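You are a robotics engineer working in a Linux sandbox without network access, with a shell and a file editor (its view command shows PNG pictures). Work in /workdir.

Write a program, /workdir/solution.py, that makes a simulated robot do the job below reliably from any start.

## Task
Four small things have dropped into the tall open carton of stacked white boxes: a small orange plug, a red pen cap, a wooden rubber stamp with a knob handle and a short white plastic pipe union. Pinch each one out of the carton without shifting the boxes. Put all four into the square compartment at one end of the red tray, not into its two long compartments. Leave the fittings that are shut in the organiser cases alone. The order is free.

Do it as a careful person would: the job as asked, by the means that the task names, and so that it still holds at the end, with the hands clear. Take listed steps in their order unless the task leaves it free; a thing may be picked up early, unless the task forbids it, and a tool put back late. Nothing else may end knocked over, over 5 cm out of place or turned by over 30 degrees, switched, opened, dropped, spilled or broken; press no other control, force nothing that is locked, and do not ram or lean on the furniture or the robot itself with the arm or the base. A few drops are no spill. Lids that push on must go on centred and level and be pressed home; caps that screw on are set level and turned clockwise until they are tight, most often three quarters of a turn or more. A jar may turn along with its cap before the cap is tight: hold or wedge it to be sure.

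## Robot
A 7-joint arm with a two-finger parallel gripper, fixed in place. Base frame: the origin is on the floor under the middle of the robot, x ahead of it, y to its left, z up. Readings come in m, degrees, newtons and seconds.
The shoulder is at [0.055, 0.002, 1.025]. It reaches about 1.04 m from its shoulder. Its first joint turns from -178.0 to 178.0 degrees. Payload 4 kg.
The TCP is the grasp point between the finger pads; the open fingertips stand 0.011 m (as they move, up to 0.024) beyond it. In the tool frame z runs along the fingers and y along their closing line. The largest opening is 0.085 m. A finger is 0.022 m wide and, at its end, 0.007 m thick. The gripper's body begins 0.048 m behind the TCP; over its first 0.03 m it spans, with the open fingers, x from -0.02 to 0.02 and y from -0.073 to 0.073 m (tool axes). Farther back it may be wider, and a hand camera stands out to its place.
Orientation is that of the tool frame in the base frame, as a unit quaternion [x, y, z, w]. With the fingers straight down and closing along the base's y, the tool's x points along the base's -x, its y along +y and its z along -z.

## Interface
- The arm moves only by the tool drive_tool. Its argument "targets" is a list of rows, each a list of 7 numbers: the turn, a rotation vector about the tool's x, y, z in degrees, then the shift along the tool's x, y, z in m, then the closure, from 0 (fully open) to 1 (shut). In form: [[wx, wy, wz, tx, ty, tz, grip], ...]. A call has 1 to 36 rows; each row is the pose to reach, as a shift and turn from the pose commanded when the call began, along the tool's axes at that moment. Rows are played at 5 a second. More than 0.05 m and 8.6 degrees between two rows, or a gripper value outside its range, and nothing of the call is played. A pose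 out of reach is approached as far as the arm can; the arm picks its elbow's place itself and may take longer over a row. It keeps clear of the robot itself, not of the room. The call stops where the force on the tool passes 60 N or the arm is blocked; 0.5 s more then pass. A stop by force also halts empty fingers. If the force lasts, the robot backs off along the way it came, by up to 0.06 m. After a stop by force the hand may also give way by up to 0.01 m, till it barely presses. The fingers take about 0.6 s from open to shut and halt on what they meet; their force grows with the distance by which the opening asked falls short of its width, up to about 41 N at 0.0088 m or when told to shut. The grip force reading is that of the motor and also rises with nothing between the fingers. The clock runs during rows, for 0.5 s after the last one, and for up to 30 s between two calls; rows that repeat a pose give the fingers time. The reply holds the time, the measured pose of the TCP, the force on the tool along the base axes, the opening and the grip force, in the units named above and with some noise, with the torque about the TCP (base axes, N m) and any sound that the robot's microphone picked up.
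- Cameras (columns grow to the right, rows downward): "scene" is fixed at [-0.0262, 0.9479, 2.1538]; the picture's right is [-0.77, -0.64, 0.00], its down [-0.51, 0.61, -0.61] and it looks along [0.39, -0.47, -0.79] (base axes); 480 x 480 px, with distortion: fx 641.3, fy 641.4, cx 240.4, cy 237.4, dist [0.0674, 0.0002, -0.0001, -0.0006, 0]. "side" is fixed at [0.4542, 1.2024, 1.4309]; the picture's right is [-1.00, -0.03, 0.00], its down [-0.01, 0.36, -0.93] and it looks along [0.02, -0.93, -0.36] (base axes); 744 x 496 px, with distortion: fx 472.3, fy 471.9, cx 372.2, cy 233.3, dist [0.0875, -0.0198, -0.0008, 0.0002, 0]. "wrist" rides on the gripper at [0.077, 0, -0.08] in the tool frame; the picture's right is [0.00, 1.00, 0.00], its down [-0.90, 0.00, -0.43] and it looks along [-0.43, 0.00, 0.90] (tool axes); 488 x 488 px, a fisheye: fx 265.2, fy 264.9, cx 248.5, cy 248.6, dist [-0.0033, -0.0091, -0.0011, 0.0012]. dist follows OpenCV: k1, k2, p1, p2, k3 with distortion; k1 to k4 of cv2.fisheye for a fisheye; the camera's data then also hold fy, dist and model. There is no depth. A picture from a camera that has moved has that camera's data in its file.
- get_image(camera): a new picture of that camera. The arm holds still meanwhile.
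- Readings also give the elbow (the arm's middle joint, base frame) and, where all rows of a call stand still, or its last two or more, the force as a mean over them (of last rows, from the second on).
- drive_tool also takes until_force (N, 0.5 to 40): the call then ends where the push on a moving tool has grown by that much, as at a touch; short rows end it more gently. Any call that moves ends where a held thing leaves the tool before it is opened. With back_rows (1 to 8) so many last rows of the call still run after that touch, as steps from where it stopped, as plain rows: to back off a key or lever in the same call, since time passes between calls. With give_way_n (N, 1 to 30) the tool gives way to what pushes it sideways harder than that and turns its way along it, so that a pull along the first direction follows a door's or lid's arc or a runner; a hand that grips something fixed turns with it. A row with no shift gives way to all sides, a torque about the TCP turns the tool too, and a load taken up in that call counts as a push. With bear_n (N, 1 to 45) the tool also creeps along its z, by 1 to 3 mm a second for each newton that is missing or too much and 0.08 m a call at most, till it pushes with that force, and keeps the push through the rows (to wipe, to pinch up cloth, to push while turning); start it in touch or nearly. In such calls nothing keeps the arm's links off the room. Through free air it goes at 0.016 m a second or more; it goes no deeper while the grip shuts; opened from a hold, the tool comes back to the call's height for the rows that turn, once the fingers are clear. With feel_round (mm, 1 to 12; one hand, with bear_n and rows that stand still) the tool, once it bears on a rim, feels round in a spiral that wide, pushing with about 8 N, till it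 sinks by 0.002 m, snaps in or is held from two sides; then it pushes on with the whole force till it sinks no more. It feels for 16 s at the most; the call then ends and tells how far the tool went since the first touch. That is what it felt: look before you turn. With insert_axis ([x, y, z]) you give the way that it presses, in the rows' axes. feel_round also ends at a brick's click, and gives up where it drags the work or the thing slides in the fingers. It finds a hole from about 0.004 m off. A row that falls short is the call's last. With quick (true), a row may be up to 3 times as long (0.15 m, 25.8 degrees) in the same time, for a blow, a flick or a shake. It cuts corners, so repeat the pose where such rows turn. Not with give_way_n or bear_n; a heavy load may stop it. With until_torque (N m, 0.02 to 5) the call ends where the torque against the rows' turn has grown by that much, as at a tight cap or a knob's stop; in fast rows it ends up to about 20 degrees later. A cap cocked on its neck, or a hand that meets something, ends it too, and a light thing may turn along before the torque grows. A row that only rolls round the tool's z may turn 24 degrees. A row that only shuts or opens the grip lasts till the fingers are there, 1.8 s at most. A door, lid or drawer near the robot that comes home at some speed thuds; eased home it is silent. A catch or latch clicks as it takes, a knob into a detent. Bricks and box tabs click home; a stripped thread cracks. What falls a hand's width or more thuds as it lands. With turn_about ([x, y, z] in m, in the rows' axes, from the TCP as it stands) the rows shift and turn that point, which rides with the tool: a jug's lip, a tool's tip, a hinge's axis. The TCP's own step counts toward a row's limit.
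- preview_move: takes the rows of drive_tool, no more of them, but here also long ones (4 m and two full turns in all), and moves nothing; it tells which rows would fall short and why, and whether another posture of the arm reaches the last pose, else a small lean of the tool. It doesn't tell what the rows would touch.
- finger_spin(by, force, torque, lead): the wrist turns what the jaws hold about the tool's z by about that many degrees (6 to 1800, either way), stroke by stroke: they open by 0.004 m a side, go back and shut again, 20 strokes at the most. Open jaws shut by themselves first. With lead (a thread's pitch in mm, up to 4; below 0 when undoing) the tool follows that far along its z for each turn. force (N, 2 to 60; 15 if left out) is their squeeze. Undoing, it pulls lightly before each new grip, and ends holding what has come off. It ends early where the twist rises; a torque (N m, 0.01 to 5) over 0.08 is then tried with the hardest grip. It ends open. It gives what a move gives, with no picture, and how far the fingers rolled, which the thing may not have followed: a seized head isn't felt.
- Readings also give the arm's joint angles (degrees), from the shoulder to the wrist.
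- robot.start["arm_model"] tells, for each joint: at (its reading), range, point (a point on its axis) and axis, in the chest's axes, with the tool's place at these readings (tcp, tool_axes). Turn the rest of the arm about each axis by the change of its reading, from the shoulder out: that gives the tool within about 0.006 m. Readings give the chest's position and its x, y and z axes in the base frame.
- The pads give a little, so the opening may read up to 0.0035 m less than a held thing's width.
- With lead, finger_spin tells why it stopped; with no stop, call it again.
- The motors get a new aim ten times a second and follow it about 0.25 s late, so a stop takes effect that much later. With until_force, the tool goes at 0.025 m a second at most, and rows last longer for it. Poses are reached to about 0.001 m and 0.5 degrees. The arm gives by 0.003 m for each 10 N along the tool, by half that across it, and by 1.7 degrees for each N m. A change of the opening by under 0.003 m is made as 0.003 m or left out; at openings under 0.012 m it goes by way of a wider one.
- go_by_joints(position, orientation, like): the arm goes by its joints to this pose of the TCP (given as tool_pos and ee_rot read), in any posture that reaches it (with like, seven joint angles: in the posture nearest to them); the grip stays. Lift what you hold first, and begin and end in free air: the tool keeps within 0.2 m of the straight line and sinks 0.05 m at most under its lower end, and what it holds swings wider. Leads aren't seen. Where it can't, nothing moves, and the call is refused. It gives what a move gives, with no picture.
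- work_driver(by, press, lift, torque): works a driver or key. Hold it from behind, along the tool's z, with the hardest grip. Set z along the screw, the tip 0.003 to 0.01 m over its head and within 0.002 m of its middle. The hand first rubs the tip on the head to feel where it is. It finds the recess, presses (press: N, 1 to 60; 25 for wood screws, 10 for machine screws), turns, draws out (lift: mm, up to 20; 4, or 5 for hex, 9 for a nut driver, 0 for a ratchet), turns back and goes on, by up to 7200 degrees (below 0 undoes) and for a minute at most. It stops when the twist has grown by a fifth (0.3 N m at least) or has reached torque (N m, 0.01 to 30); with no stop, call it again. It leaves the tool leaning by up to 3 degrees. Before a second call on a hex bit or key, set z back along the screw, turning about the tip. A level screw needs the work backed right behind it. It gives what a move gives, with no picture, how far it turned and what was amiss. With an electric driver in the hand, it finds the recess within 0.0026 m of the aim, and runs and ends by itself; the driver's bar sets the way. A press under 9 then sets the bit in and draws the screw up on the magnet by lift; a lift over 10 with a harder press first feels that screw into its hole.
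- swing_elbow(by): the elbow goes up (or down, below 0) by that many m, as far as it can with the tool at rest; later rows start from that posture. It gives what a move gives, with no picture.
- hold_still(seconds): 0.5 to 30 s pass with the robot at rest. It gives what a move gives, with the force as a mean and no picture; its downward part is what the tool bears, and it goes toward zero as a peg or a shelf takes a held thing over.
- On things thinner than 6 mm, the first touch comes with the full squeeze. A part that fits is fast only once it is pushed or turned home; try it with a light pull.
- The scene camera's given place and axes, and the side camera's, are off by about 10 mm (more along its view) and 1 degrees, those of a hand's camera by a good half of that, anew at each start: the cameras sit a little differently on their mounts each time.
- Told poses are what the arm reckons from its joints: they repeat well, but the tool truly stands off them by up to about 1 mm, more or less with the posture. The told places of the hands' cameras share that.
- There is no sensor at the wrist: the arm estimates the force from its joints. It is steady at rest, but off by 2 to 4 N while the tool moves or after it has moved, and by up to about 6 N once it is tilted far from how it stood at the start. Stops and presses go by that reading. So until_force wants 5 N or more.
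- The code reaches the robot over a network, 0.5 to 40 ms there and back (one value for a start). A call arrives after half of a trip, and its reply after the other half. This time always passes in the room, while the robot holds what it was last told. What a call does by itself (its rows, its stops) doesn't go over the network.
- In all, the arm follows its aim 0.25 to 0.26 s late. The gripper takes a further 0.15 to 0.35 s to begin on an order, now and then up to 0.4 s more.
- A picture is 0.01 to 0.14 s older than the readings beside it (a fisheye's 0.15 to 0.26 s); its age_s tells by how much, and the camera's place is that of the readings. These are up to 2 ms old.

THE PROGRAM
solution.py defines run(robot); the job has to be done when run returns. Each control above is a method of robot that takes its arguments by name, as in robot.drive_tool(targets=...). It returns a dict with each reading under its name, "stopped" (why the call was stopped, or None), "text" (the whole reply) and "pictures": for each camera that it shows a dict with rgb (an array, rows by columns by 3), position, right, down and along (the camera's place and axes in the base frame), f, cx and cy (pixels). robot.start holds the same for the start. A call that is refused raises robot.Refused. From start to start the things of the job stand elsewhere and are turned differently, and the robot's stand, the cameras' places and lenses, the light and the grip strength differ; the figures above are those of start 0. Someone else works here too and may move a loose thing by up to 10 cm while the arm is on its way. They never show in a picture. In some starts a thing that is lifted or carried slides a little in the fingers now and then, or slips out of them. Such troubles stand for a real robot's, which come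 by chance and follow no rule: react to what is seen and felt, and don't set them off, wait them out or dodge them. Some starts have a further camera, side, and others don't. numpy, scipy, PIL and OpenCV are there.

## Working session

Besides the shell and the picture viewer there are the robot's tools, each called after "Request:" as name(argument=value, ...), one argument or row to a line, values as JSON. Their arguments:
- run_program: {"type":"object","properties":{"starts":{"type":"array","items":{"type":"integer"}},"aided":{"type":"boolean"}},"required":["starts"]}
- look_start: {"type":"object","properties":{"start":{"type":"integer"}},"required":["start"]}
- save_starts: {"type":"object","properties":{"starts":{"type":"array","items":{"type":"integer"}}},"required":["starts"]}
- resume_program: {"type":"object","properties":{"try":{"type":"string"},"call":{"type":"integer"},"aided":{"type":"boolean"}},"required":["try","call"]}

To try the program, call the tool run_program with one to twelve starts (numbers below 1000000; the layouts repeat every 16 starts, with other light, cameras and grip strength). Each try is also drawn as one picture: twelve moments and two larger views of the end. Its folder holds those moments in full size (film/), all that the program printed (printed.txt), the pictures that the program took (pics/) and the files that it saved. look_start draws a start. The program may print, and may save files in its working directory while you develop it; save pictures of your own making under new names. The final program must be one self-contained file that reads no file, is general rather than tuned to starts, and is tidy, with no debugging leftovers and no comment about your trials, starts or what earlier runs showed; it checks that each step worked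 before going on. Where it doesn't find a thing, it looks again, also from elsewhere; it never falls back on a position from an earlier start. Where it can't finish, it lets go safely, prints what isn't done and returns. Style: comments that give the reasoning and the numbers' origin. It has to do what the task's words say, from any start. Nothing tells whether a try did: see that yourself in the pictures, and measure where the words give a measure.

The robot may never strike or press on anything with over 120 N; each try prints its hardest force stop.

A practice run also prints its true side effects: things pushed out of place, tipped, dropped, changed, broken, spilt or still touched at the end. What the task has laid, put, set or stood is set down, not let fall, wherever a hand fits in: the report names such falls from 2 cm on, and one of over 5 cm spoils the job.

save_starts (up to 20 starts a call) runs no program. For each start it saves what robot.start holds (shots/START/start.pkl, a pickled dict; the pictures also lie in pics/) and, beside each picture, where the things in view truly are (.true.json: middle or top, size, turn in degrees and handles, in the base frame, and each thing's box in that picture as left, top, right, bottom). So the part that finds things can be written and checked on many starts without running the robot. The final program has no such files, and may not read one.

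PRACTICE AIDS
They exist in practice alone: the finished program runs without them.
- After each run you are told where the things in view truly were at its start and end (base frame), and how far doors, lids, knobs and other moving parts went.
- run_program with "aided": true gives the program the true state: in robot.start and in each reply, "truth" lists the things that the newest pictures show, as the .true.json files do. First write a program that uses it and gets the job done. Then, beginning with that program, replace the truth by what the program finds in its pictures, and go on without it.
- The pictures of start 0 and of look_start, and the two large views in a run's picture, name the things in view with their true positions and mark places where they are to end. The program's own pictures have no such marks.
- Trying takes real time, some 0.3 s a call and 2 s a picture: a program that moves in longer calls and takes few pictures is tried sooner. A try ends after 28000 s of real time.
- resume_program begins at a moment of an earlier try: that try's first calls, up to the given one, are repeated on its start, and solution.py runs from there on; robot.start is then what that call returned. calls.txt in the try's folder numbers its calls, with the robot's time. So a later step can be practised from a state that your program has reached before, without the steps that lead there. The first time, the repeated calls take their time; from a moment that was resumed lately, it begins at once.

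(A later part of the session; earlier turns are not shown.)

```bash
cd /workdir; ls; ls src dev; cat src/1_base.py src/2_arm.py
```

```text
dev
pics
runs
shots
solution.py
src
start0
dev:
ba0.py
ba1.py
cam.py
d0.npy
d10.npy
d3.npy
d5.npy
d6.npy
d9.npy
dpv0.npy
dpv10.npy
dpv3.npy
dpv5.npy
dpv6.npy
dpv9.npy
edges.py
fing.py
handm.py
kin.py
load.py
plantest.py
prof.py
sc0.png
sc1.png
sc2.png
sc3.png
summ.py
summ2.py
sweep.py
traym.py
truthworld.py
v.py
w.png
w.py

src:
1_base.py
2_arm.py
3_world.py
4_plan.py
"""Pinch four small things out of the tall carton and set them down in the tray's square compartment.

The hand's camera surveys the bench and is calibrated from that survey. Models of the carton, its boxes, the tray
and the four things are fitted to the pictures. Each grasp, path and set-down is then chosen by the room it leaves
between a model of the hand and those models, and is checked by a new picture or by the fingers' readings.

Lengths are in m and angles in radians. The sizes of the things were measured from calibrated pictures of them;
where the things stand is always found anew.
"""
import itertools
from dataclasses import dataclass, replace
from functools import cached_property, lru_cache

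import cv2
import numpy as np
from scipy import ndimage
from scipy.optimize import least_squares
from scipy.spatial import cKDTree
from scipy.spatial.transform import Rotation

UP = np.array([0.0, 0.0, 1.0])
DEG = np.pi / 180


class Trouble(Exception):
    """A step didn't work; the caller looks again and tries anew, or gives up."""


# ---------------------------------------------------------------------------------------------------- geometry

def unit(v):
    return v / (np.linalg.norm(v, axis=-1, keepdims=True) + 1e-12)


def turn(rotvec):
    rotvec = np.array(rotvec, float)
    return Rotation.from_rotvec(rotvec.reshape(-1, 3)).as_matrix().reshape(rotvec.shape[:-1] + (3, 3))


def yawed(angle):
    return turn(np.multiply.outer(angle, UP))


def wrap(angle):
    return (angle + np.pi) % (2 * np.pi) - np.pi


def grid(*axes):
    return np.stack(np.meshgrid(*axes, indexing="ij"), -1).reshape(-1, len(axes))


@dataclass(frozen=True, eq=False)
class Frame:
    """A place p and axes R (columns), or a whole array of them."""
    p: np.ndarray
    R: np.ndarray

    def __matmul__(self, inner):
        return Frame(self.p + np.einsum("...ij,...j->...i", self.R, inner.p), self.R @ inner.R)

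    def __getitem__(self, index):
        return Frame(self.p[index], self.R[index])

    def __len__(self):
        return len(self.p)

    @property
    def inverse(self):
        back = np.swapaxes(self.R, -1, -2)
        return Frame(-np.einsum("...ij,...j->...i", back, self.p), back)

    def out(self, points):
        """Own coordinates (n, 3) to outer ones (..., n, 3)."""
        return np.asarray(points) @ np.swapaxes(self.R, -1, -2) + self.p[..., None, :]

    def into(self, points):
        return (np.asarray(points) - self.p) @ self.R


def stacked(frames):
    """One flat array of frames from single frames or arrays of them."""
    return Frame(np.vstack([f.p.reshape(-1, 3) for f in frames]), np.vstack([f.R.reshape(-1, 3, 3) for f in frames]))


def level_frame(p, yaw=0.0):
    return Frame(np.array(p, float), yawed(yaw))


def box_points(low, high, step):
    points = grid(*[np.linspace(a, b, max(2, round((b - a) / step) + 1)) for a, b in zip(low, high)])
    return points[(np.isclose(points, low) | np.isclose(points, high)).any(1)]


def tube_points(radius, z0, z1, step):
    angle, z = grid(np.linspace(0, 2 * np.pi, int(2 * np.pi * radius / step) + 1, endpoint=False),
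                    np.linspace(z0, z1, int(abs(z1 - z0) / step) + 2)).T
    return np.c_[radius * np.cos(angle), radius * np.sin(angle), z]


@dataclass(frozen=True, eq=False)
class Solid:
    """A box, or a cylinder along its z, by its middle and half sizes."""
    frame: Frame
    half: np.ndarray
    round: bool = False

    def distance(self, points):
        q = np.abs((points - self.frame.p.astype(points.dtype)) @ self.frame.R.astype(points.dtype))
        hx, hy, hz = self.half.astype(points.dtype)
        if self.round:
            gaps = [np.hypot(q[..., 0], q[..., 1]) - hx, q[..., 2] - hz]
        else:
            gaps = [q[..., 0] - hx, q[..., 1] - hy, q[..., 2] - hz]
        return np.sqrt(sum(np.maximum(g, 0) ** 2 for g in gaps)) + np.minimum(np.maximum.reduce(gaps), 0)

    def within(self, outer):
        return replace(self, frame=outer @ self.frame)


def block(low, high, round=False):
    low, high = np.array(low, float), np.array(high, float)
    return Solid(level_frame((low + high) / 2), (high - low) / 2, round)


def distance_to(solids, points, far):
    """Distance of each point (..., 3) to the nearest solid; nothing beyond far matters."""
    flat = points.reshape(-1, 3).astype(np.float32)
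    nearest = np.full(len(flat), far, np.float32)
    x, y, z = flat.T.copy()
    for solid in solids:
        extent = np.abs(solid.frame.R) @ solid.half + far
        low, high = solid.frame.p - extent, solid.frame.p + extent
        near = np.flatnonzero((z < high[2]) & (x > low[0]) & (x < high[0]) & (y > low[1]) & (y < high[1]))
        if len(near):
            nearest[near] = np.minimum(nearest[near], solid.distance(flat[near]))
    return nearest.reshape(points.shape[:-1])


def clearance(solids, frames, points, far):
    """Least distance to the solids of a body (its surface points) in each of the frames."""
    batch = max(1, 200000 // len(points))
    return np.concatenate([distance_to(solids, frames[i:i + batch].out(points), far).min(-1)
                           for i in range(0, len(frames), batch)] or [np.zeros(0)])


# ----------------------------------------------------------------------------------------------- hand and arm

FULL_OPENING = 0.085
CAMERA_ON_TOOL = np.array([0.077, 0.0, -0.08])


def finger_knee(opening):
    """(y, z) of the joint that carries a finger. It rides on a 57.5 mm link, so the tips advance as they shut."""
    out = 0.037 - (FULL_OPENING - opening) / 2
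    return np.array([0.0132 + out, -0.0775 + np.sqrt(0.0575 ** 2 - out ** 2)])


def tip_depth(opening):
    """How far the fingertips stand beyond the TCP: 11 mm open, 24 mm shut."""
    return finger_knee(opening)[1] + 0.0445


@lru_cache(maxsize=None)
def hand_points(opening):
    """Surface points of the hand and wrist in the tool frame, closer together than a finger is thick."""
    hinge, motor, knee = np.array([0.0132, -0.0775]), np.array([0.0306, -0.0835]), finger_knee(opening)
    swing = np.arctan2(0.037, 0.044) - np.arctan2(*(knee - hinge))
    crank = motor + 0.0317 * np.array([np.cos(swing - 0.119), np.sin(swing - 0.119)])
    heel, tip, face = knee + [0.018, -0.0065], tip_depth(opening), opening / 2
    finger = [box_points([-0.011, face, tip - 0.0375], [0.011, face + 0.0075, tip], 0.0055),
              box_points([-0.0075, face + 0.013, tip - 0.0375], [0.0075, face + 0.0135, tip - 0.005], 0.0065)]
    for a, b, half_width in ((hinge, knee, 0.0195), (knee, heel, 0.0135), (heel, crank, 0.0135), (crank, motor, 0.01)):
        along = unit(b - a)
        link = box_points([-half_width, -0.006, -0.004], [half_width, 0.006, np.linalg.norm(b - a) + 0.004], 0.0085)
        finger.append(np.c_[link[:, 0], a + link[:, 1:2] * [along[1], -along[0]] + link[:, 2:] * along])
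    finger = np.vstack(finger)
    return np.vstack([
        finger, finger * [1, -1, 1],
        box_points([-0.03, -0.02, -0.075], [0.03, 0.02, -0.064], 0.01),         # palm
        box_points([-0.032, -0.0425, -0.1], [0.032, 0.0425, -0.075], 0.014),    # housing
        box_points([-0.059, -0.018, -0.116], [-0.035, 0.018, -0.076], 0.008),   # black box opposite the camera
        box_points([0.064, -0.015, -0.11], [0.099, 0.015, -0.077], 0.011),      # camera
        box_points([0.04, -0.047, -0.17], [0.076, 0.047, -0.142], 0.015),       # white module behind it
        tube_points(0.038, -0.1, -0.142, 0.014), tube_points(0.047, -0.142, -0.35, 0.02)])


def swung(lean):
    """The least turn that takes the fingers from straight down to a lean (a level vector, as long as the angle)."""
    return turn(np.stack([lean[..., 1], -lean[..., 0], np.zeros(lean.shape[:-1])], -1))


def hand_axes(lean, twist):
    """Tool axes for a lean; twist is the bearing of the camera's side of the hand."""
    return swung(np.asarray(lean, float)) @ yawed(twist) @ np.diag([1.0, -1.0, -1.0])


def bearing(angle):
    return np.stack([np.cos(angle), np.sin(angle)], -1)


class Arm:
    """Moves the robot and knows what it can reach."""

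    def __init__(self, robot):
        self.robot, self.state, self.closure = robot, robot.start, 0.0
        model = robot.start["arm_model"]
        chest = np.array(robot.start["chest position"])
        joints = np.array(model["point"]) + chest
        self.shoulder = np.array([*joints[0, :2], joints[1, 2]])
        self.upper_arm, self.forearm, self.wrist_to_tcp = np.linalg.norm(
            [joints[3] - joints[1], joints[5] - joints[3], chest + model["tcp"] - joints[5]], axis=1)

    @property
    def tool(self):
        return Frame(np.array(self.state["tool_pos"], float), Rotation.from_quat(self.state["ee_rot"]).as_matrix())

    @property
    def opening(self):
        return self.state["gripper_width"]

    def azimuth(self, p):
        return np.arctan2(p[..., 1] - self.shoulder[1], p[..., 0] - self.shoulder[0])

    def polar(self, azimuth, radius, z, lean, twist=0.0):
        """A tool pose on a bearing from the shoulder, leaning outward with the camera on top."""
        return Frame(np.array([*(self.shoulder[:2] + radius * bearing(azimuth)), z]),
                     hand_axes(lean * bearing(azimuth), azimuth + twist))

    def posture(self, tools):
        """Joint angles, elbow and wrist for these tool poses with the elbow straight up."""
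        wrist = tools.p - self.wrist_to_tcp * tools.R[..., 2]
        line, azimuth = wrist - self.shoulder, self.azimuth(wrist)
        a, b, c = self.upper_arm, self.forearm, np.linalg.norm(line, axis=-1)
        rise = np.arcsin(line[..., 2] / c) + np.arccos(np.clip((a * a + c * c - b * b) / (2 * a * c), -1, 1))
        bend = np.arccos(np.clip((c * c - a * a - b * b) / (2 * a * b), -1, 1))
        elbow = self.shoulder + a * np.concatenate(
            [np.cos(rise)[..., None] * bearing(azimuth), np.sin(rise)[..., None]], -1)
        fore, fingers = unit(wrist - elbow), tools.R[..., 2]
        elbow_axis, wrist_axis = yawed(azimuth)[..., 1], unit(np.cross(fore, fingers))

        def about(axis, first, second):
            return np.arctan2((np.cross(first, second) * axis).sum(-1), (first * second).sum(-1))

        angles = [azimuth, np.pi / 2 - rise, 0 * rise, bend, -about(fore, elbow_axis, wrist_axis),
                  about(wrist_axis, fore, fingers), -about(fingers, wrist_axis, -tools.R[..., 1])]
        return np.stack(angles, -1), elbow, wrist

    def reaches(self, tools, spare=0.0):
        """True where every joint keeps well off its stops, and the elbow and wrist off their stretched postures."""
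        q = self.posture(tools)[0] / DEG
        return ((q[..., 3] > 16 + spare) & (q[..., 3] < 138 - spare) & (np.abs(q[..., 4]) < 100)
                & (q[..., 5] > 14) & (q[..., 5] < 112 - spare) & (np.abs(q[..., 6]) < 150 - spare))

    def lean_and_twist(self, tool):
        """The inverse of hand_axes, with the twist counted so that going there doesn't wind up the last joint."""
        fingers, azimuth = tool.R[:, 2], self.azimuth(tool.p)
        lean = np.arccos(np.clip(-fingers[2], -1, 1)) * unit(fingers[:2])
        side = swung(lean).T @ tool.R[:, 0]
        return lean, azimuth + wrap(np.arctan2(side[1], side[0]) - azimuth)

    def within_reach(self, p, lean, twist):
        """Tool poses at the points p (n, 3), each leaning outward by as little more as the arm needs; or None."""
        more = np.arange(0, 50, 0.5)[:, None] * DEG * bearing(self.azimuth(p))[:, None]
        axes = hand_axes(np.reshape(lean, (-1, 1, 2)) + more, np.reshape(twist, (-1, 1)))
        good = self.reaches(Frame(p[:, None], axes))
        return Frame(p, axes[np.arange(len(p)), good.argmax(1)]) if good.any(1).all() else None

    def follow(self, tools, settle=3, **guard):
        """Play tool poses as rows. Three repeats let the arm come to rest before a picture, which is 0.25 s old."""
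        order = list(range(len(tools))) + [len(tools) - 1] * settle
        for first in range(0, len(order), 36):
            rows = self.tool.inverse @ tools[order[first:first + 36]]
            turns = Rotation.from_matrix(rows.R).as_rotvec(degrees=True)
            self.state = self.robot.drive_tool(
                targets=np.c_[turns, rows.p, np.full(len(rows), self.closure)].tolist(), **guard)
            if self.state["stopped"]:
                return False
        return True

    def glide(self, goal, step=0.03, **how):
        """Go straight to a pose, by step and at most 6 degrees a row."""
        now = self.tool
        change = Rotation.from_matrix(now.R.T @ goal.R).as_rotvec()
        rows = int(max(np.linalg.norm(goal.p - now.p) / step, np.linalg.norm(change) / (6 * DEG))) + 1
        share = np.arange(1, rows + 1)[:, None] / rows
        return self.follow(Frame(now.p + share * (goal.p - now.p), now.R @ turn(share * change)), **how)

    def set_fingers(self, opening):
        """Five still rows cover the gripper's delay (0.75 s at worst) and its travel."""
        self.closure = float(np.clip(1 - opening / FULL_OPENING, 0, 1))
        self.state = self.robot.drive_tool(targets=[[0, 0, 0, 0, 0, 0, self.closure]] * 5)

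    def go_by_joints(self, goal):
        """Go to a pose in free air and arrive with the elbow up."""
        self.state = self.robot.go_by_joints(
            position=goal.p.tolist(), orientation=Rotation.from_matrix(goal.R).as_quat().tolist(),
            like=(self.posture(goal)[0] / DEG).tolist())

    def raise_elbow(self):
        """The elbow drifts sideways as the arm works, but reach and clearance are reckoned with it up."""
        sag = self.posture(self.tool)[1][2] - self.state["elbow"][2]
        if sag > 0.012:
            self.state = self.robot.swing_elbow(by=float(sag))
```

```bash
cd /workdir; cat src/3_world.py src/4_plan.py; cat dev/truthworld.py dev/plantest.py
```

```text
# ------------------------------------------------------------------------------------------------- the things

@dataclass(frozen=True, eq=False)
class Kind:
    """A thing turned about its z, with its foot at z = 0."""
    name: str
    profile: tuple          # (radius, z) from the foot up
    bore: float             # radius of the hole in its top, or 0
    base: tuple             # half length, half width and height of a block under it, or ()
    pinch_z: float          # where the pads take it
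    pinch_width: float

    @property
    def height(self):
        return self.profile[-1][1]

    @cached_property
    def solids(self):
        parts = [block([-max(r0, r1)] * 2 + [z0], [max(r0, r1)] * 2 + [z1], round=True)
                 for (r0, z0), (r1, z1) in zip(self.profile, self.profile[1:]) if z1 > z0]
        if self.base:
            parts.append(block([-self.base[0], -self.base[1], 0], self.base))
        return parts

    @cached_property
    def points(self):
        radii, heights = np.array(self.profile).T
        levels = [(np.interp(z, heights, radii), z) for z in np.arange(heights[0] + 0.004, heights[-1], 0.008)]
        parts = [tube_points(r, z, z, 0.006)[::2] for r, z in levels + list(self.profile)]
        if self.base:
            parts.append(box_points([-self.base[0], -self.base[1], 0], self.base, 0.0075))
        return np.vstack(parts)

    @cached_property
    def rests(self):
        """The frames in which it can rest with its middle over the origin of a level floor, upright first."""
        def on_its_side(low_radius, roll):
            # It rolls on its widest part near the foot and on the part near the top that touches next.
            z0 = self.base[2] if self.base else max(z for r, z in self.profile if r == low_radius)
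            dip = min(np.arctan2(low_radius - r, z - z0) for r, z in self.profile if z > z0)
            lies_flat = z0 > self.height / 2
            return turn([0, np.pi / 2 + (0 if lies_flat else dip), 0]) @ yawed(roll)

        if self.base:
            axes = [np.eye(3), on_its_side(self.base[1], np.pi / 2), on_its_side(self.base[0], 0)]
        else:
            axes = [np.eye(3), on_its_side(max(r for r, z in self.profile), 0)]
            if self.profile[0][0] != self.profile[-1][0]:
                axes.append(turn([0, np.pi, 0]))
        return [Frame(np.array([*(-R[:2, 2] * self.height / 2), -(self.points @ R[2]).min()]), R) for R in axes]


PLUG = Kind("orange plug", ((0.015, 0), (0.015, 0.003), (0.012, 0.003), (0.0105, 0.02)), 0.008, (), 0.0165, 0.023)
CAP = Kind("red pen cap", ((0.0087, 0), (0.0087, 0.038), (0.006, 0.042)), 0, (), 0.032, 0.018)
STAMP = Kind("rubber stamp", ((0.0075, 0.018), (0.0075, 0.042), (0.0135, 0.06), (0.0135, 0.068), (0.007, 0.078)),
             0, (0.031, 0.015, 0.018), 0.064, 0.027)
UNION = Kind("pipe union", ((0.019, 0), (0.019, 0.03), (0.022, 0.03), (0.022, 0.05), (0.019, 0.05), (0.019, 0.08)),
             0.0145, (), 0.069, 0.038)
# Low things go first: for them the hand must dip deepest into the compartment, so it has to be emptiest.
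KINDS = (PLUG, CAP, STAMP, UNION)

# The tray's frame lies in the middle of its rim, with x toward the square compartment.
TRAY_HALF = (0.1815, 0.0705)
TRAY_HEIGHT, TRAY_FLOOR, DIVIDER_TOP, DIVIDER_X, DIVIDER_END = 0.0875, -0.0835, -0.0165, 0.062, 0.03
SQUARE_LOW, SQUARE_HIGH = np.array([0.066, -0.066]), np.array([0.177, 0.066])

# The carton's frame lies in the middle of its rim, with y along it. Its flaps hang down outside.
CARTON_HALF, CARTON_HEIGHT, FLAP_LENGTH = (0.136, 0.216), 0.308, 0.145


def walls(half, depth, thickness):
    """The four walls under a rectangular rim."""
    (x, y), t = half, thickness / 2
    return ([block([s * x - t, -y - t, -depth], [s * x + t, y + t, 0]) for s in (-1, 1)]
            + [block([-x - t, s * y - t, -depth], [x + t, s * y + t, 0]) for s in (-1, 1)])


TRAY_WALLS = walls(TRAY_HALF, TRAY_HEIGHT, 0.008) + [
    block([DIVIDER_X - 0.003, -TRAY_HALF[1], TRAY_FLOOR], [DIVIDER_X + 0.003, DIVIDER_END + 0.002, DIVIDER_TOP]),
    block([-TRAY_HALF[0], -0.003, TRAY_FLOOR], [DIVIDER_X, 0.003, DIVIDER_TOP])]


def flap_hinge(side):
    """Frame on the middle of one of the carton's four sides: x points out, y along the hinge. Also half its length."""
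    axes = yawed(side * np.pi / 2)
    return Frame(axes[:, 0] * CARTON_HALF[side % 2], axes), CARTON_HALF[1 - side % 2]


def flap(side, angle):
    """A flap that stands off the wall by angle, filled in down to the wall so that no finger goes behind it."""
    hinge, half = flap_hinge(side)
    return [block([-0.004, -half, -FLAP_LENGTH], [0.005, half, 0]).within(hinge @ Frame(np.zeros(3), turn([0, -a, 0])))
            for a in (angle, angle / 2)]


class World:
    """What is known of the bench."""

    def __init__(self):
        self.tray = None        # Frame
        self.carton = None      # Frame
        self.flaps = []         # angle of each flap off its wall
        self.fill = None        # height of the packed boxes' top layer in the carton
        self.boxes = []         # Solids: the boxes stacked on that layer
        self.clutter = []       # Solids: whatever else stands on and behind the bench
        self.things = {}        # Kind: Frame

    @property
    def bench(self):
        return self.tray.p[2] - TRAY_HEIGHT

    def floors(self):
        """The level surfaces on which things stand."""
        x, y = CARTON_HALF
        return [block([-2, -2, 0], [2, 2, self.bench]),
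                block([-x, -y, -CARTON_HEIGHT], [x, y, self.fill - self.carton.p[2]]).within(self.carton),
                block([-TRAY_HALF[0], -TRAY_HALF[1], -TRAY_HEIGHT], [*TRAY_HALF, TRAY_FLOOR]).within(self.tray)]

    def fixtures(self):
        carton = walls(CARTON_HALF, CARTON_HEIGHT, 0.008) + [s for i, a in enumerate(self.flaps) for s in flap(i, a)]
        return ([s.within(self.carton) for s in carton] + [s.within(self.tray) for s in TRAY_WALLS]
                + self.boxes + self.clutter)

    def obstacles(self, but=None):
        """Everything that stands up from the floors, save one thing."""
        return self.fixtures() + [solid.within(frame) for kind, frame in self.things.items() if kind is not but
                                  for solid in kind.solids]

    def in_square(self, kind):
        """Whether a thing lies down in the square compartment; 4 mm allow for the error of the fits."""
        if kind not in self.things:
            return False
        points = self.tray.into(self.things[kind].out(kind.points))
        return bool((points[:, :2] > SQUARE_LOW - 0.004).all() and (points[:, :2] < SQUARE_HIGH + 0.006).all()
                    and points[:, 2].min() < TRAY_FLOOR + 0.04)


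# --------------------------------------------------------------------------------------------------- planning

ENOUGH = 0.009          # clearance beyond this gains nothing: pose and model errors add up to some 3 mm
FLOOR_GAP = 0.003       # of the fingertips over a floor
PLAY = 0.016            # by which the fingers open wider than a thing to go round it
RELEASE_PLAY = 0.009    # and to let it go


@dataclass(frozen=True, eq=False)
class Move:
    """A tool pose at a thing, the opening there, and how good it is (its clearance, less small penalties)."""
    tool: Frame
    opening: float
    room: float
    merit: float


def best_first(bounds, exact):
    """Yield (index, value) in falling order of exact(index), which is worked out only where its bound asks for it."""
    known = {}
    for index in np.argsort(-bounds):
        while known and max(known.values()) >= bounds[index]:
            top = max(known, key=known.get)
            yield top, known.pop(top)
        known[index] = exact(index)
    yield from sorted(known.items(), key=lambda item: -item[1])


class Planner:
    def __init__(self, arm, world):
        self.arm, self.world = arm, world

    def leg(self, start, goal, step=0.012):
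        """Poses along a straight line, leaning outward where the reach asks for it; None if that doesn't do."""
        (lean0, twist0), (lean1, twist1) = self.arm.lean_and_twist(start), self.arm.lean_and_twist(goal)
        swing = np.linalg.norm(lean1 - lean0) + abs(twist1 - twist0)
        share = np.linspace(0, 1, int(max(np.linalg.norm(goal.p - start.p) / step, swing / (3 * DEG))) + 2)[1:, None]
        poses = self.arm.within_reach(start.p + share * (goal.p - start.p), lean0 + share * (lean1 - lean0),
                                      twist0 + share[:, 0] * (twist1 - twist0))
        if poses is None:
            return None
        axes = np.concatenate([start.R[None], poses.R])
        jumps = Rotation.from_matrix(np.swapaxes(axes[:-1], 1, 2) @ axes[1:]).magnitude()
        return poses if jumps.max() < 7 * DEG else None

    def room_along(self, poses, points, solids, far):
        """Clearance of the hand, what it holds, and the forearm (a 50 mm tube, with 15 mm for the elbow's drift)."""
        _, elbow, wrist = self.arm.posture(poses)
        forearm = wrist[:, None] + np.linspace(0.1, 1, 10)[:, None] * (elbow - wrist)[:, None]
        return min(clearance(solids, poses, points, far).min(), distance_to(solids, forearm, far + 0.065).min() - 0.065)

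    def route(self, start, goal, points, solids):
        """Legs from start to goal: straight if that is clear, else up, across and down, stepping aside if need be."""
        ends = self.room_along(stacked([start, goal]), points, solids, 0.025)
        top = max(start.p[2], goal.p[2])
        asides = [np.zeros(3)] + [r * np.array([*bearing(a), 0]) for r in (0.04, 0.08) for a in np.arange(8) * np.pi / 4]
        checked = {}

        def clear_leg(a, b, need):
            key = (a.p.tobytes(), a.R.tobytes(), b.p.tobytes(), b.R.tobytes())
            if key not in checked:
                poses = self.leg(a, b)
                checked[key] = poses, -1 if poses is None else self.room_along(poses, points, solids, 0.025)
            return checked[key][0] if checked[key][1] >= need else None

        def way_up(end, z, need, downward):
            for aside in asides:
                corners = [Frame(end.p + aside, end.R), Frame(np.array([*(end.p + aside)[:2], z]), end.R)]
                lean, twist = self.arm.lean_and_twist(end)
                corners = self.arm.within_reach(np.array([c.p for c in corners]), lean, twist)
                if corners is None:
                    continue
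                pairs = [(a, b) for a, b in ((end, corners[0]), (corners[0], corners[1]))
                         if np.linalg.norm(a.p - b.p) > 0.002]
                legs = [clear_leg(*(pair[::-1] if downward else pair), need) for pair in pairs]
                if all(leg is not None for leg in legs):
                    return legs[::-1] if downward else legs, corners[1]
            return None, None

        for wish in (0.02, 0.012, 0.006):
            need = min(wish, ends - 0.001)
            straight = clear_leg(start, goal, need)
            if straight is not None:
                return [straight]
            for z in np.arange(top, max(top, self.world.carton.p[2] + 0.2) + 0.01, 0.025):
                rise, first = way_up(start, z, need, False)
                fall, last = way_up(goal, z, need, True)
                across = None if rise is None or fall is None else clear_leg(first, last, need)
                if across is not None:
                    return rise + [across] + fall
        raise Trouble("no clear way for the hand")

    def way_out(self, tool, rise):
        """The straight way up from a pose at a thing; None if the arm can't follow it."""
        return self.leg(tool, Frame(tool.p + rise * UP, tool.R), step=0.008)

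    def grasps(self, kind):
        """Pinches across the thing's axis, best first. A pinch askew to the axis would wrench the thing round."""
        thing = self.world.things[kind]
        axis, spot = thing.R[:, 2], thing.out([[0, 0, kind.pinch_z]])[0]
        if abs(axis[2]) < 0.7 and not kind.base:
            spot = thing.out([[0, 0, kind.height / 2]])[0]
        elif axis[2] < 0:
            spot = thing.out([[0, 0, kind.height - kind.pinch_z]])[0]
        width = 2 * max(r for r, z in kind.profile) if axis[2] < 0.7 else kind.pinch_width
        lean, heading, side = grid(np.array([0.5, 8, 14, 20, 25, 30, 35, 40, 45, 50]) * DEG,
                                   self.arm.azimuth(spot) + np.arange(36) * 10 * DEG, [1, -1]).T
        fingers = swung(lean[:, None] * bearing(heading)) @ -UP
        upright = abs(axis[2]) > 0.98
        closing = unit(np.cross(fingers, UP if upright else axis)) * side[:, None]
        axes = np.stack([np.cross(closing, fingers), closing, fingers], -1)
        # The spot lies 11 mm inside the tips, which is half a pad's width, unless the floor keeps the tips higher.
        p = spot - (tip_depth(width) - 0.011) * fingers
        floor = thing.out(kind.points)[:, 2].min() + (0.002 if kind is PLUG and axis[2] > 0.7 else 0)
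        tips = grid([-0.011, 0.011], [-width / 2 - PLAY, width / 2 + PLAY], [tip_depth(width - 0.003)])
        raised = np.maximum(floor + FLOOR_GAP - Frame(p, axes).out(tips)[..., 2].min(1), 0)
        tools = Frame(p + raised[:, None] * UP, axes)
        usable = self.arm.reaches(tools, spare=3) & (raised < 0.007) & (np.abs(closing[:, 2]) < 0.45)
        tools, lean, raised = tools[usable], lean[usable], raised[usable]
        roll = self.arm.posture(tools)[0][:, 6]
        penalty = 0.002 * lean + 0.0005 * np.abs(roll) + 0.2 * raised + 0.004 * np.maximum(-tools.R[:, 2, 0], 0)
        solids = self.world.obstacles(but=kind)
        own = [solid.within(thing) for solid in kind.solids]
        # With less play the hand fits into tighter spots, but has to be aimed better.
        choices = [(index, play) for play in (PLAY, 0.01) for index in range(len(tools))]
        bounds = np.concatenate([clearance(solids, tools, hand_points(width + play)[::5], ENOUGH)
                                 - penalty - 0.4 * (PLAY - play) for play in (PLAY, 0.01)])
        rooms = {}

        def merit(choice):
            index, play = choices[choice]
            hand, way = hand_points(width + play), self.way_out(tools[index], self.hover_height(kind, tools[index]))
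            if way is None or clearance(own, way, hand, ENOUGH).min() < 0.0005:
                return -1
            rooms[choice] = self.room_along(stacked([tools[index], way]), hand, solids, ENOUGH)
            return rooms[choice] - penalty[index] - 0.4 * (PLAY - play)

        for choice, value in best_first(bounds, merit):
            if rooms.get(choice, -1) < 0.001:
                return
            yield Move(tools[choices[choice][0]], width + choices[choice][1], rooms[choice], value)

    def hover_height(self, kind, tool):
        """How far over a grasp the fingertips are clear of the thing and of whatever stands close round it."""
        thing = self.world.things[kind]
        top = thing.out(kind.points)[:, 2].max()
        for rim, half in ((self.world.carton, CARTON_HALF), (self.world.tray, TRAY_HALF)):
            if (np.abs(rim.into(thing.p)[:2]) < np.array(half) + 0.03).all() and thing.p[2] > rim.p[2] - 0.1:
                top = max(top, rim.p[2])
        return top + 0.045 - tool.p[2]

    def set_downs(self, kind, held, rest, width):
        """Tool poses that set a held thing (held: its frame in the tool's) in the square compartment, best first."""
        tray = self.world.tray
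        spots = grid(*[np.arange(low + 0.015, high - 0.014, 0.005) for low, high in zip(SQUARE_LOW, SQUARE_HIGH)])
        x, yaw = grid(np.arange(len(spots)), np.arange(36) * 10 * DEG).T
        on_floor = Frame(np.c_[spots[x.astype(int)], np.full(len(x), TRAY_FLOOR)], yawed(yaw))
        things = tray @ on_floor @ rest
        tools = things @ held.inverse
        usable = self.arm.reaches(tools, spare=3)
        things, tools = things[usable], tools[usable]

        # The gap in the cross divider counts as a wall here, so that nothing stands partly in a long compartment.
        solids = [s for s in self.world.obstacles(but=kind) if s.distance(tray.p) < 0.5]
        limits = solids + [block([0, -0.07, TRAY_FLOOR], [SQUARE_LOW[0], 0.07, DIVIDER_TOP]).within(tray)]
        fits = clearance(limits, things, kind.points[::3], ENOUGH)
        usable = fits > 0.001
        things, tools, fits = things[usable], tools[usable], fits[usable]

        # While things are still to come, favour spots that leave the largest free circle on the floor.
        penalty = 0.0003 * np.abs(self.arm.posture(tools)[0][:, 6])
        if sum(not self.world.in_square(other) for other in KINDS if other is not kind):
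            floor = tray.out(np.c_[spots[::2], np.full(len(spots[::2]), TRAY_FLOOR + 0.002)])
            free = distance_to(limits, floor, 0.06)
            for start in range(0, len(things), 1000):
                own = distance_to(kind.solids, things[start:start + 1000].inverse.out(floor), 0.06)
                penalty[start:start + 1000] += 0.3 * (0.06 - np.minimum(own, free).max(1))

        opening = round(width + RELEASE_PLAY, 3)
        hand, body = hand_points(opening), held.out(kind.points)
        bounds = np.minimum(fits, clearance(solids, tools, hand[hand[:, 2] > -0.12][::7], ENOUGH)) - penalty
        rooms = {}

        def merit(index):
            rooms[index] = min(clearance(solids, tools[index:index + 1], hand, ENOUGH)[0],
                               clearance(limits, things[index:index + 1], kind.points, ENOUGH)[0])
            return rooms[index] - penalty[index]

        refused = 0
        for index, value in best_first(bounds, merit):
            if rooms[index] < -0.002 or refused > 60:
                return
            way = self.way_out(tools[index], TRAY_HEIGHT + 0.02)
            if way is None or self.room_along(way, np.vstack([hand, body]), solids, ENOUGH) < rooms[index] - 0.0015:
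                refused += 1
                continue
            yield Move(tools[index], opening, rooms[index], value)

    def resting(self, kind, thing):
        """The resting frame nearest to how the thing stands now, its middle over the origin."""
        rest = min(kind.rests, key=lambda r: abs(abs(r.R[2, 2]) - abs(thing.R[2, 2]))
                   + 0.1 * abs(r.R[2, 2] - thing.R[2, 2]) + (kind is STAMP) * abs(abs(r.R[2, 0]) - abs(thing.R[2, 0])))
        down = rest.R[2].copy()
        if kind.base:
            down[:2] *= np.where(down[:2] * thing.R[2, :2] < 0, -1, 1)
        else:
            down[:2] = np.hypot(*down[:2]) * unit(thing.R[2, :2])
            down[2] *= -1 if down[2] * thing.R[2, 2] < -0.5 else 1
        axes = Rotation.align_vectors([UP], [thing.R @ down])[0].as_matrix() @ thing.R
        return Frame(np.array([*(-axes[:2, 2] * kind.height / 2), -(kind.points @ axes[2]).min()]), axes)

    def pick_and_place(self, kind):
        """The best grasp that also lets the hand into the compartment, with the lesser of the two clearances."""
        thing = self.world.things[kind]
        rest, tried, best = self.resting(kind, thing), set(), None
        for grasp in itertools.islice(self.grasps(kind), 150):
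            held = grasp.tool.inverse @ thing
            # Grasps that hold a round thing alike allow the same set-downs.
            likeness = tuple(np.round(np.r_[grasp.tool.R[2] * 20, np.abs(held.R[:, 0 if kind.base else 2]) * 3]))
            if likeness in tried:
                continue
            if len(tried) >= 10 or best and grasp.merit + min(best[0], best[3] + 0.001) < best[1]:
                break
            tried.add(likeness)
            place = next(self.set_downs(kind, held, rest, kind.pinch_width), None)
            if place and (not best or grasp.merit + place.merit > best[1]):
                best = ENOUGH, grasp.merit + place.merit, grasp, place.merit, place
        if not best:
            raise Trouble(f"no clear grasp and set-down for the {kind.name}")
        return best[2], best[4]

TRUE={'pipe plug':PLUG,'marker cap':CAP,'rubber stamp':STAMP,'pipe union':UNION}
REFBOX=[(.073,.141,.07,.13,-5,1.186),(.066,.004,.04,.11,6,1.23),(.054,.146,.06,.12,82,1.218),(-.006,.014,.05,.2,9,1.198),(.054,-.012,.05,.16,4,1.198),(-.022,.015,.052,.115,13,1.238),(-.078,.152,.06,.09,-12,1.25)]
def true_frame(t):
    k=TRUE[t['name']]
    R=yawed(np.radians(t['yaw']))@turn([0,np.radians(t['tilt']),0])
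    return Frame(np.array(t['centre'])-R[:,2]*k.height/2,R)
def true_world(truth):
    T={t['name']:t for t in truth};w=World()
    a=np.radians(T['pipe plug']['yaw']);Rc=yawed(a);C=np.array(T['pipe plug']['centre'])-Rc@[-.08,-.132,0];C[2]=1.19
    w.carton=level_frame(C,a-5*DEG);w.fill=1.153;w.flaps=list(np.radians([8,8,14,26.5]))
    for x,y,sx,sy,yw,top in REFBOX:
        w.boxes.append(block([-sx/2,-sy/2,1.15],[sx/2,sy/2,top]).within(level_frame([*(C+Rc@[x,y,0])[:2],0],a+yw*DEG)))
    t=T['parts tray'];w.tray=level_frame([*t['centre'][:2],.9695],np.radians(t['yaw']))
    for n,k in TRUE.items():w.things[k]=true_frame(T[n])
    return w
import sys,pickle,json,time,glob
for f in ['../src/1_base.py','../src/2_arm.py','../src/3_world.py','../src/4_plan.py','truthworld.py']: exec(compile(open(f).read(),f,'exec'))
np.set_printoptions(precision=3,suppress=True,linewidth=200)
class R:pass
for s in map(int,sys.argv[1:]):
    r=R();r.start=pickle.load(open(f'../shots/{s}/start.pkl','rb'));arm=Arm(r)
    w=true_world([t for f in glob.glob(f'../shots/{s}/pics/*.true.json') for t in json.load(open(f))['things']]);pl=Planner(arm,w)
    for k in KINDS:
        t=time.time()
        try:
            g,p=pl.pick_and_place(k);t1=time.time()-t;held=g.tool.inverse@w.things[k]
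            pts=np.vstack([hand_points(k.pinch_width),held.out(k.points)])
            up=pl.way_out(g.tool,pl.hover_height(k,g.tool));dn=pl.way_out(p.tool,TRAY_HEIGHT+.02)
            lift=clearance(w.obstacles(k),up,pts,.02).min()
            legs=pl.route(up[-1],dn[-1],pts,w.obstacles(k)+w.floors())
            w.things[k]=p.tool@held;L=lambda m:(round(np.linalg.norm(arm.lean_and_twist(m.tool)[0])/DEG),round(wrap(arm.lean_and_twist(m.tool)[1]-arm.azimuth(m.tool.p))/DEG),round(float(m.room)*1000,1))
            print(s,k.name[-5:],'g',L(g),'lift %.1f'%(lift*1000),'p',L(p),w.tray.into(w.things[k].p)[:2],w.in_square(k),[round(float(l.p[-1,2]),2) for l in legs],'%.1f %.1f'%(t1,time.time()-t-t1))
        except Trouble as e:print(s,k.name,e)
```

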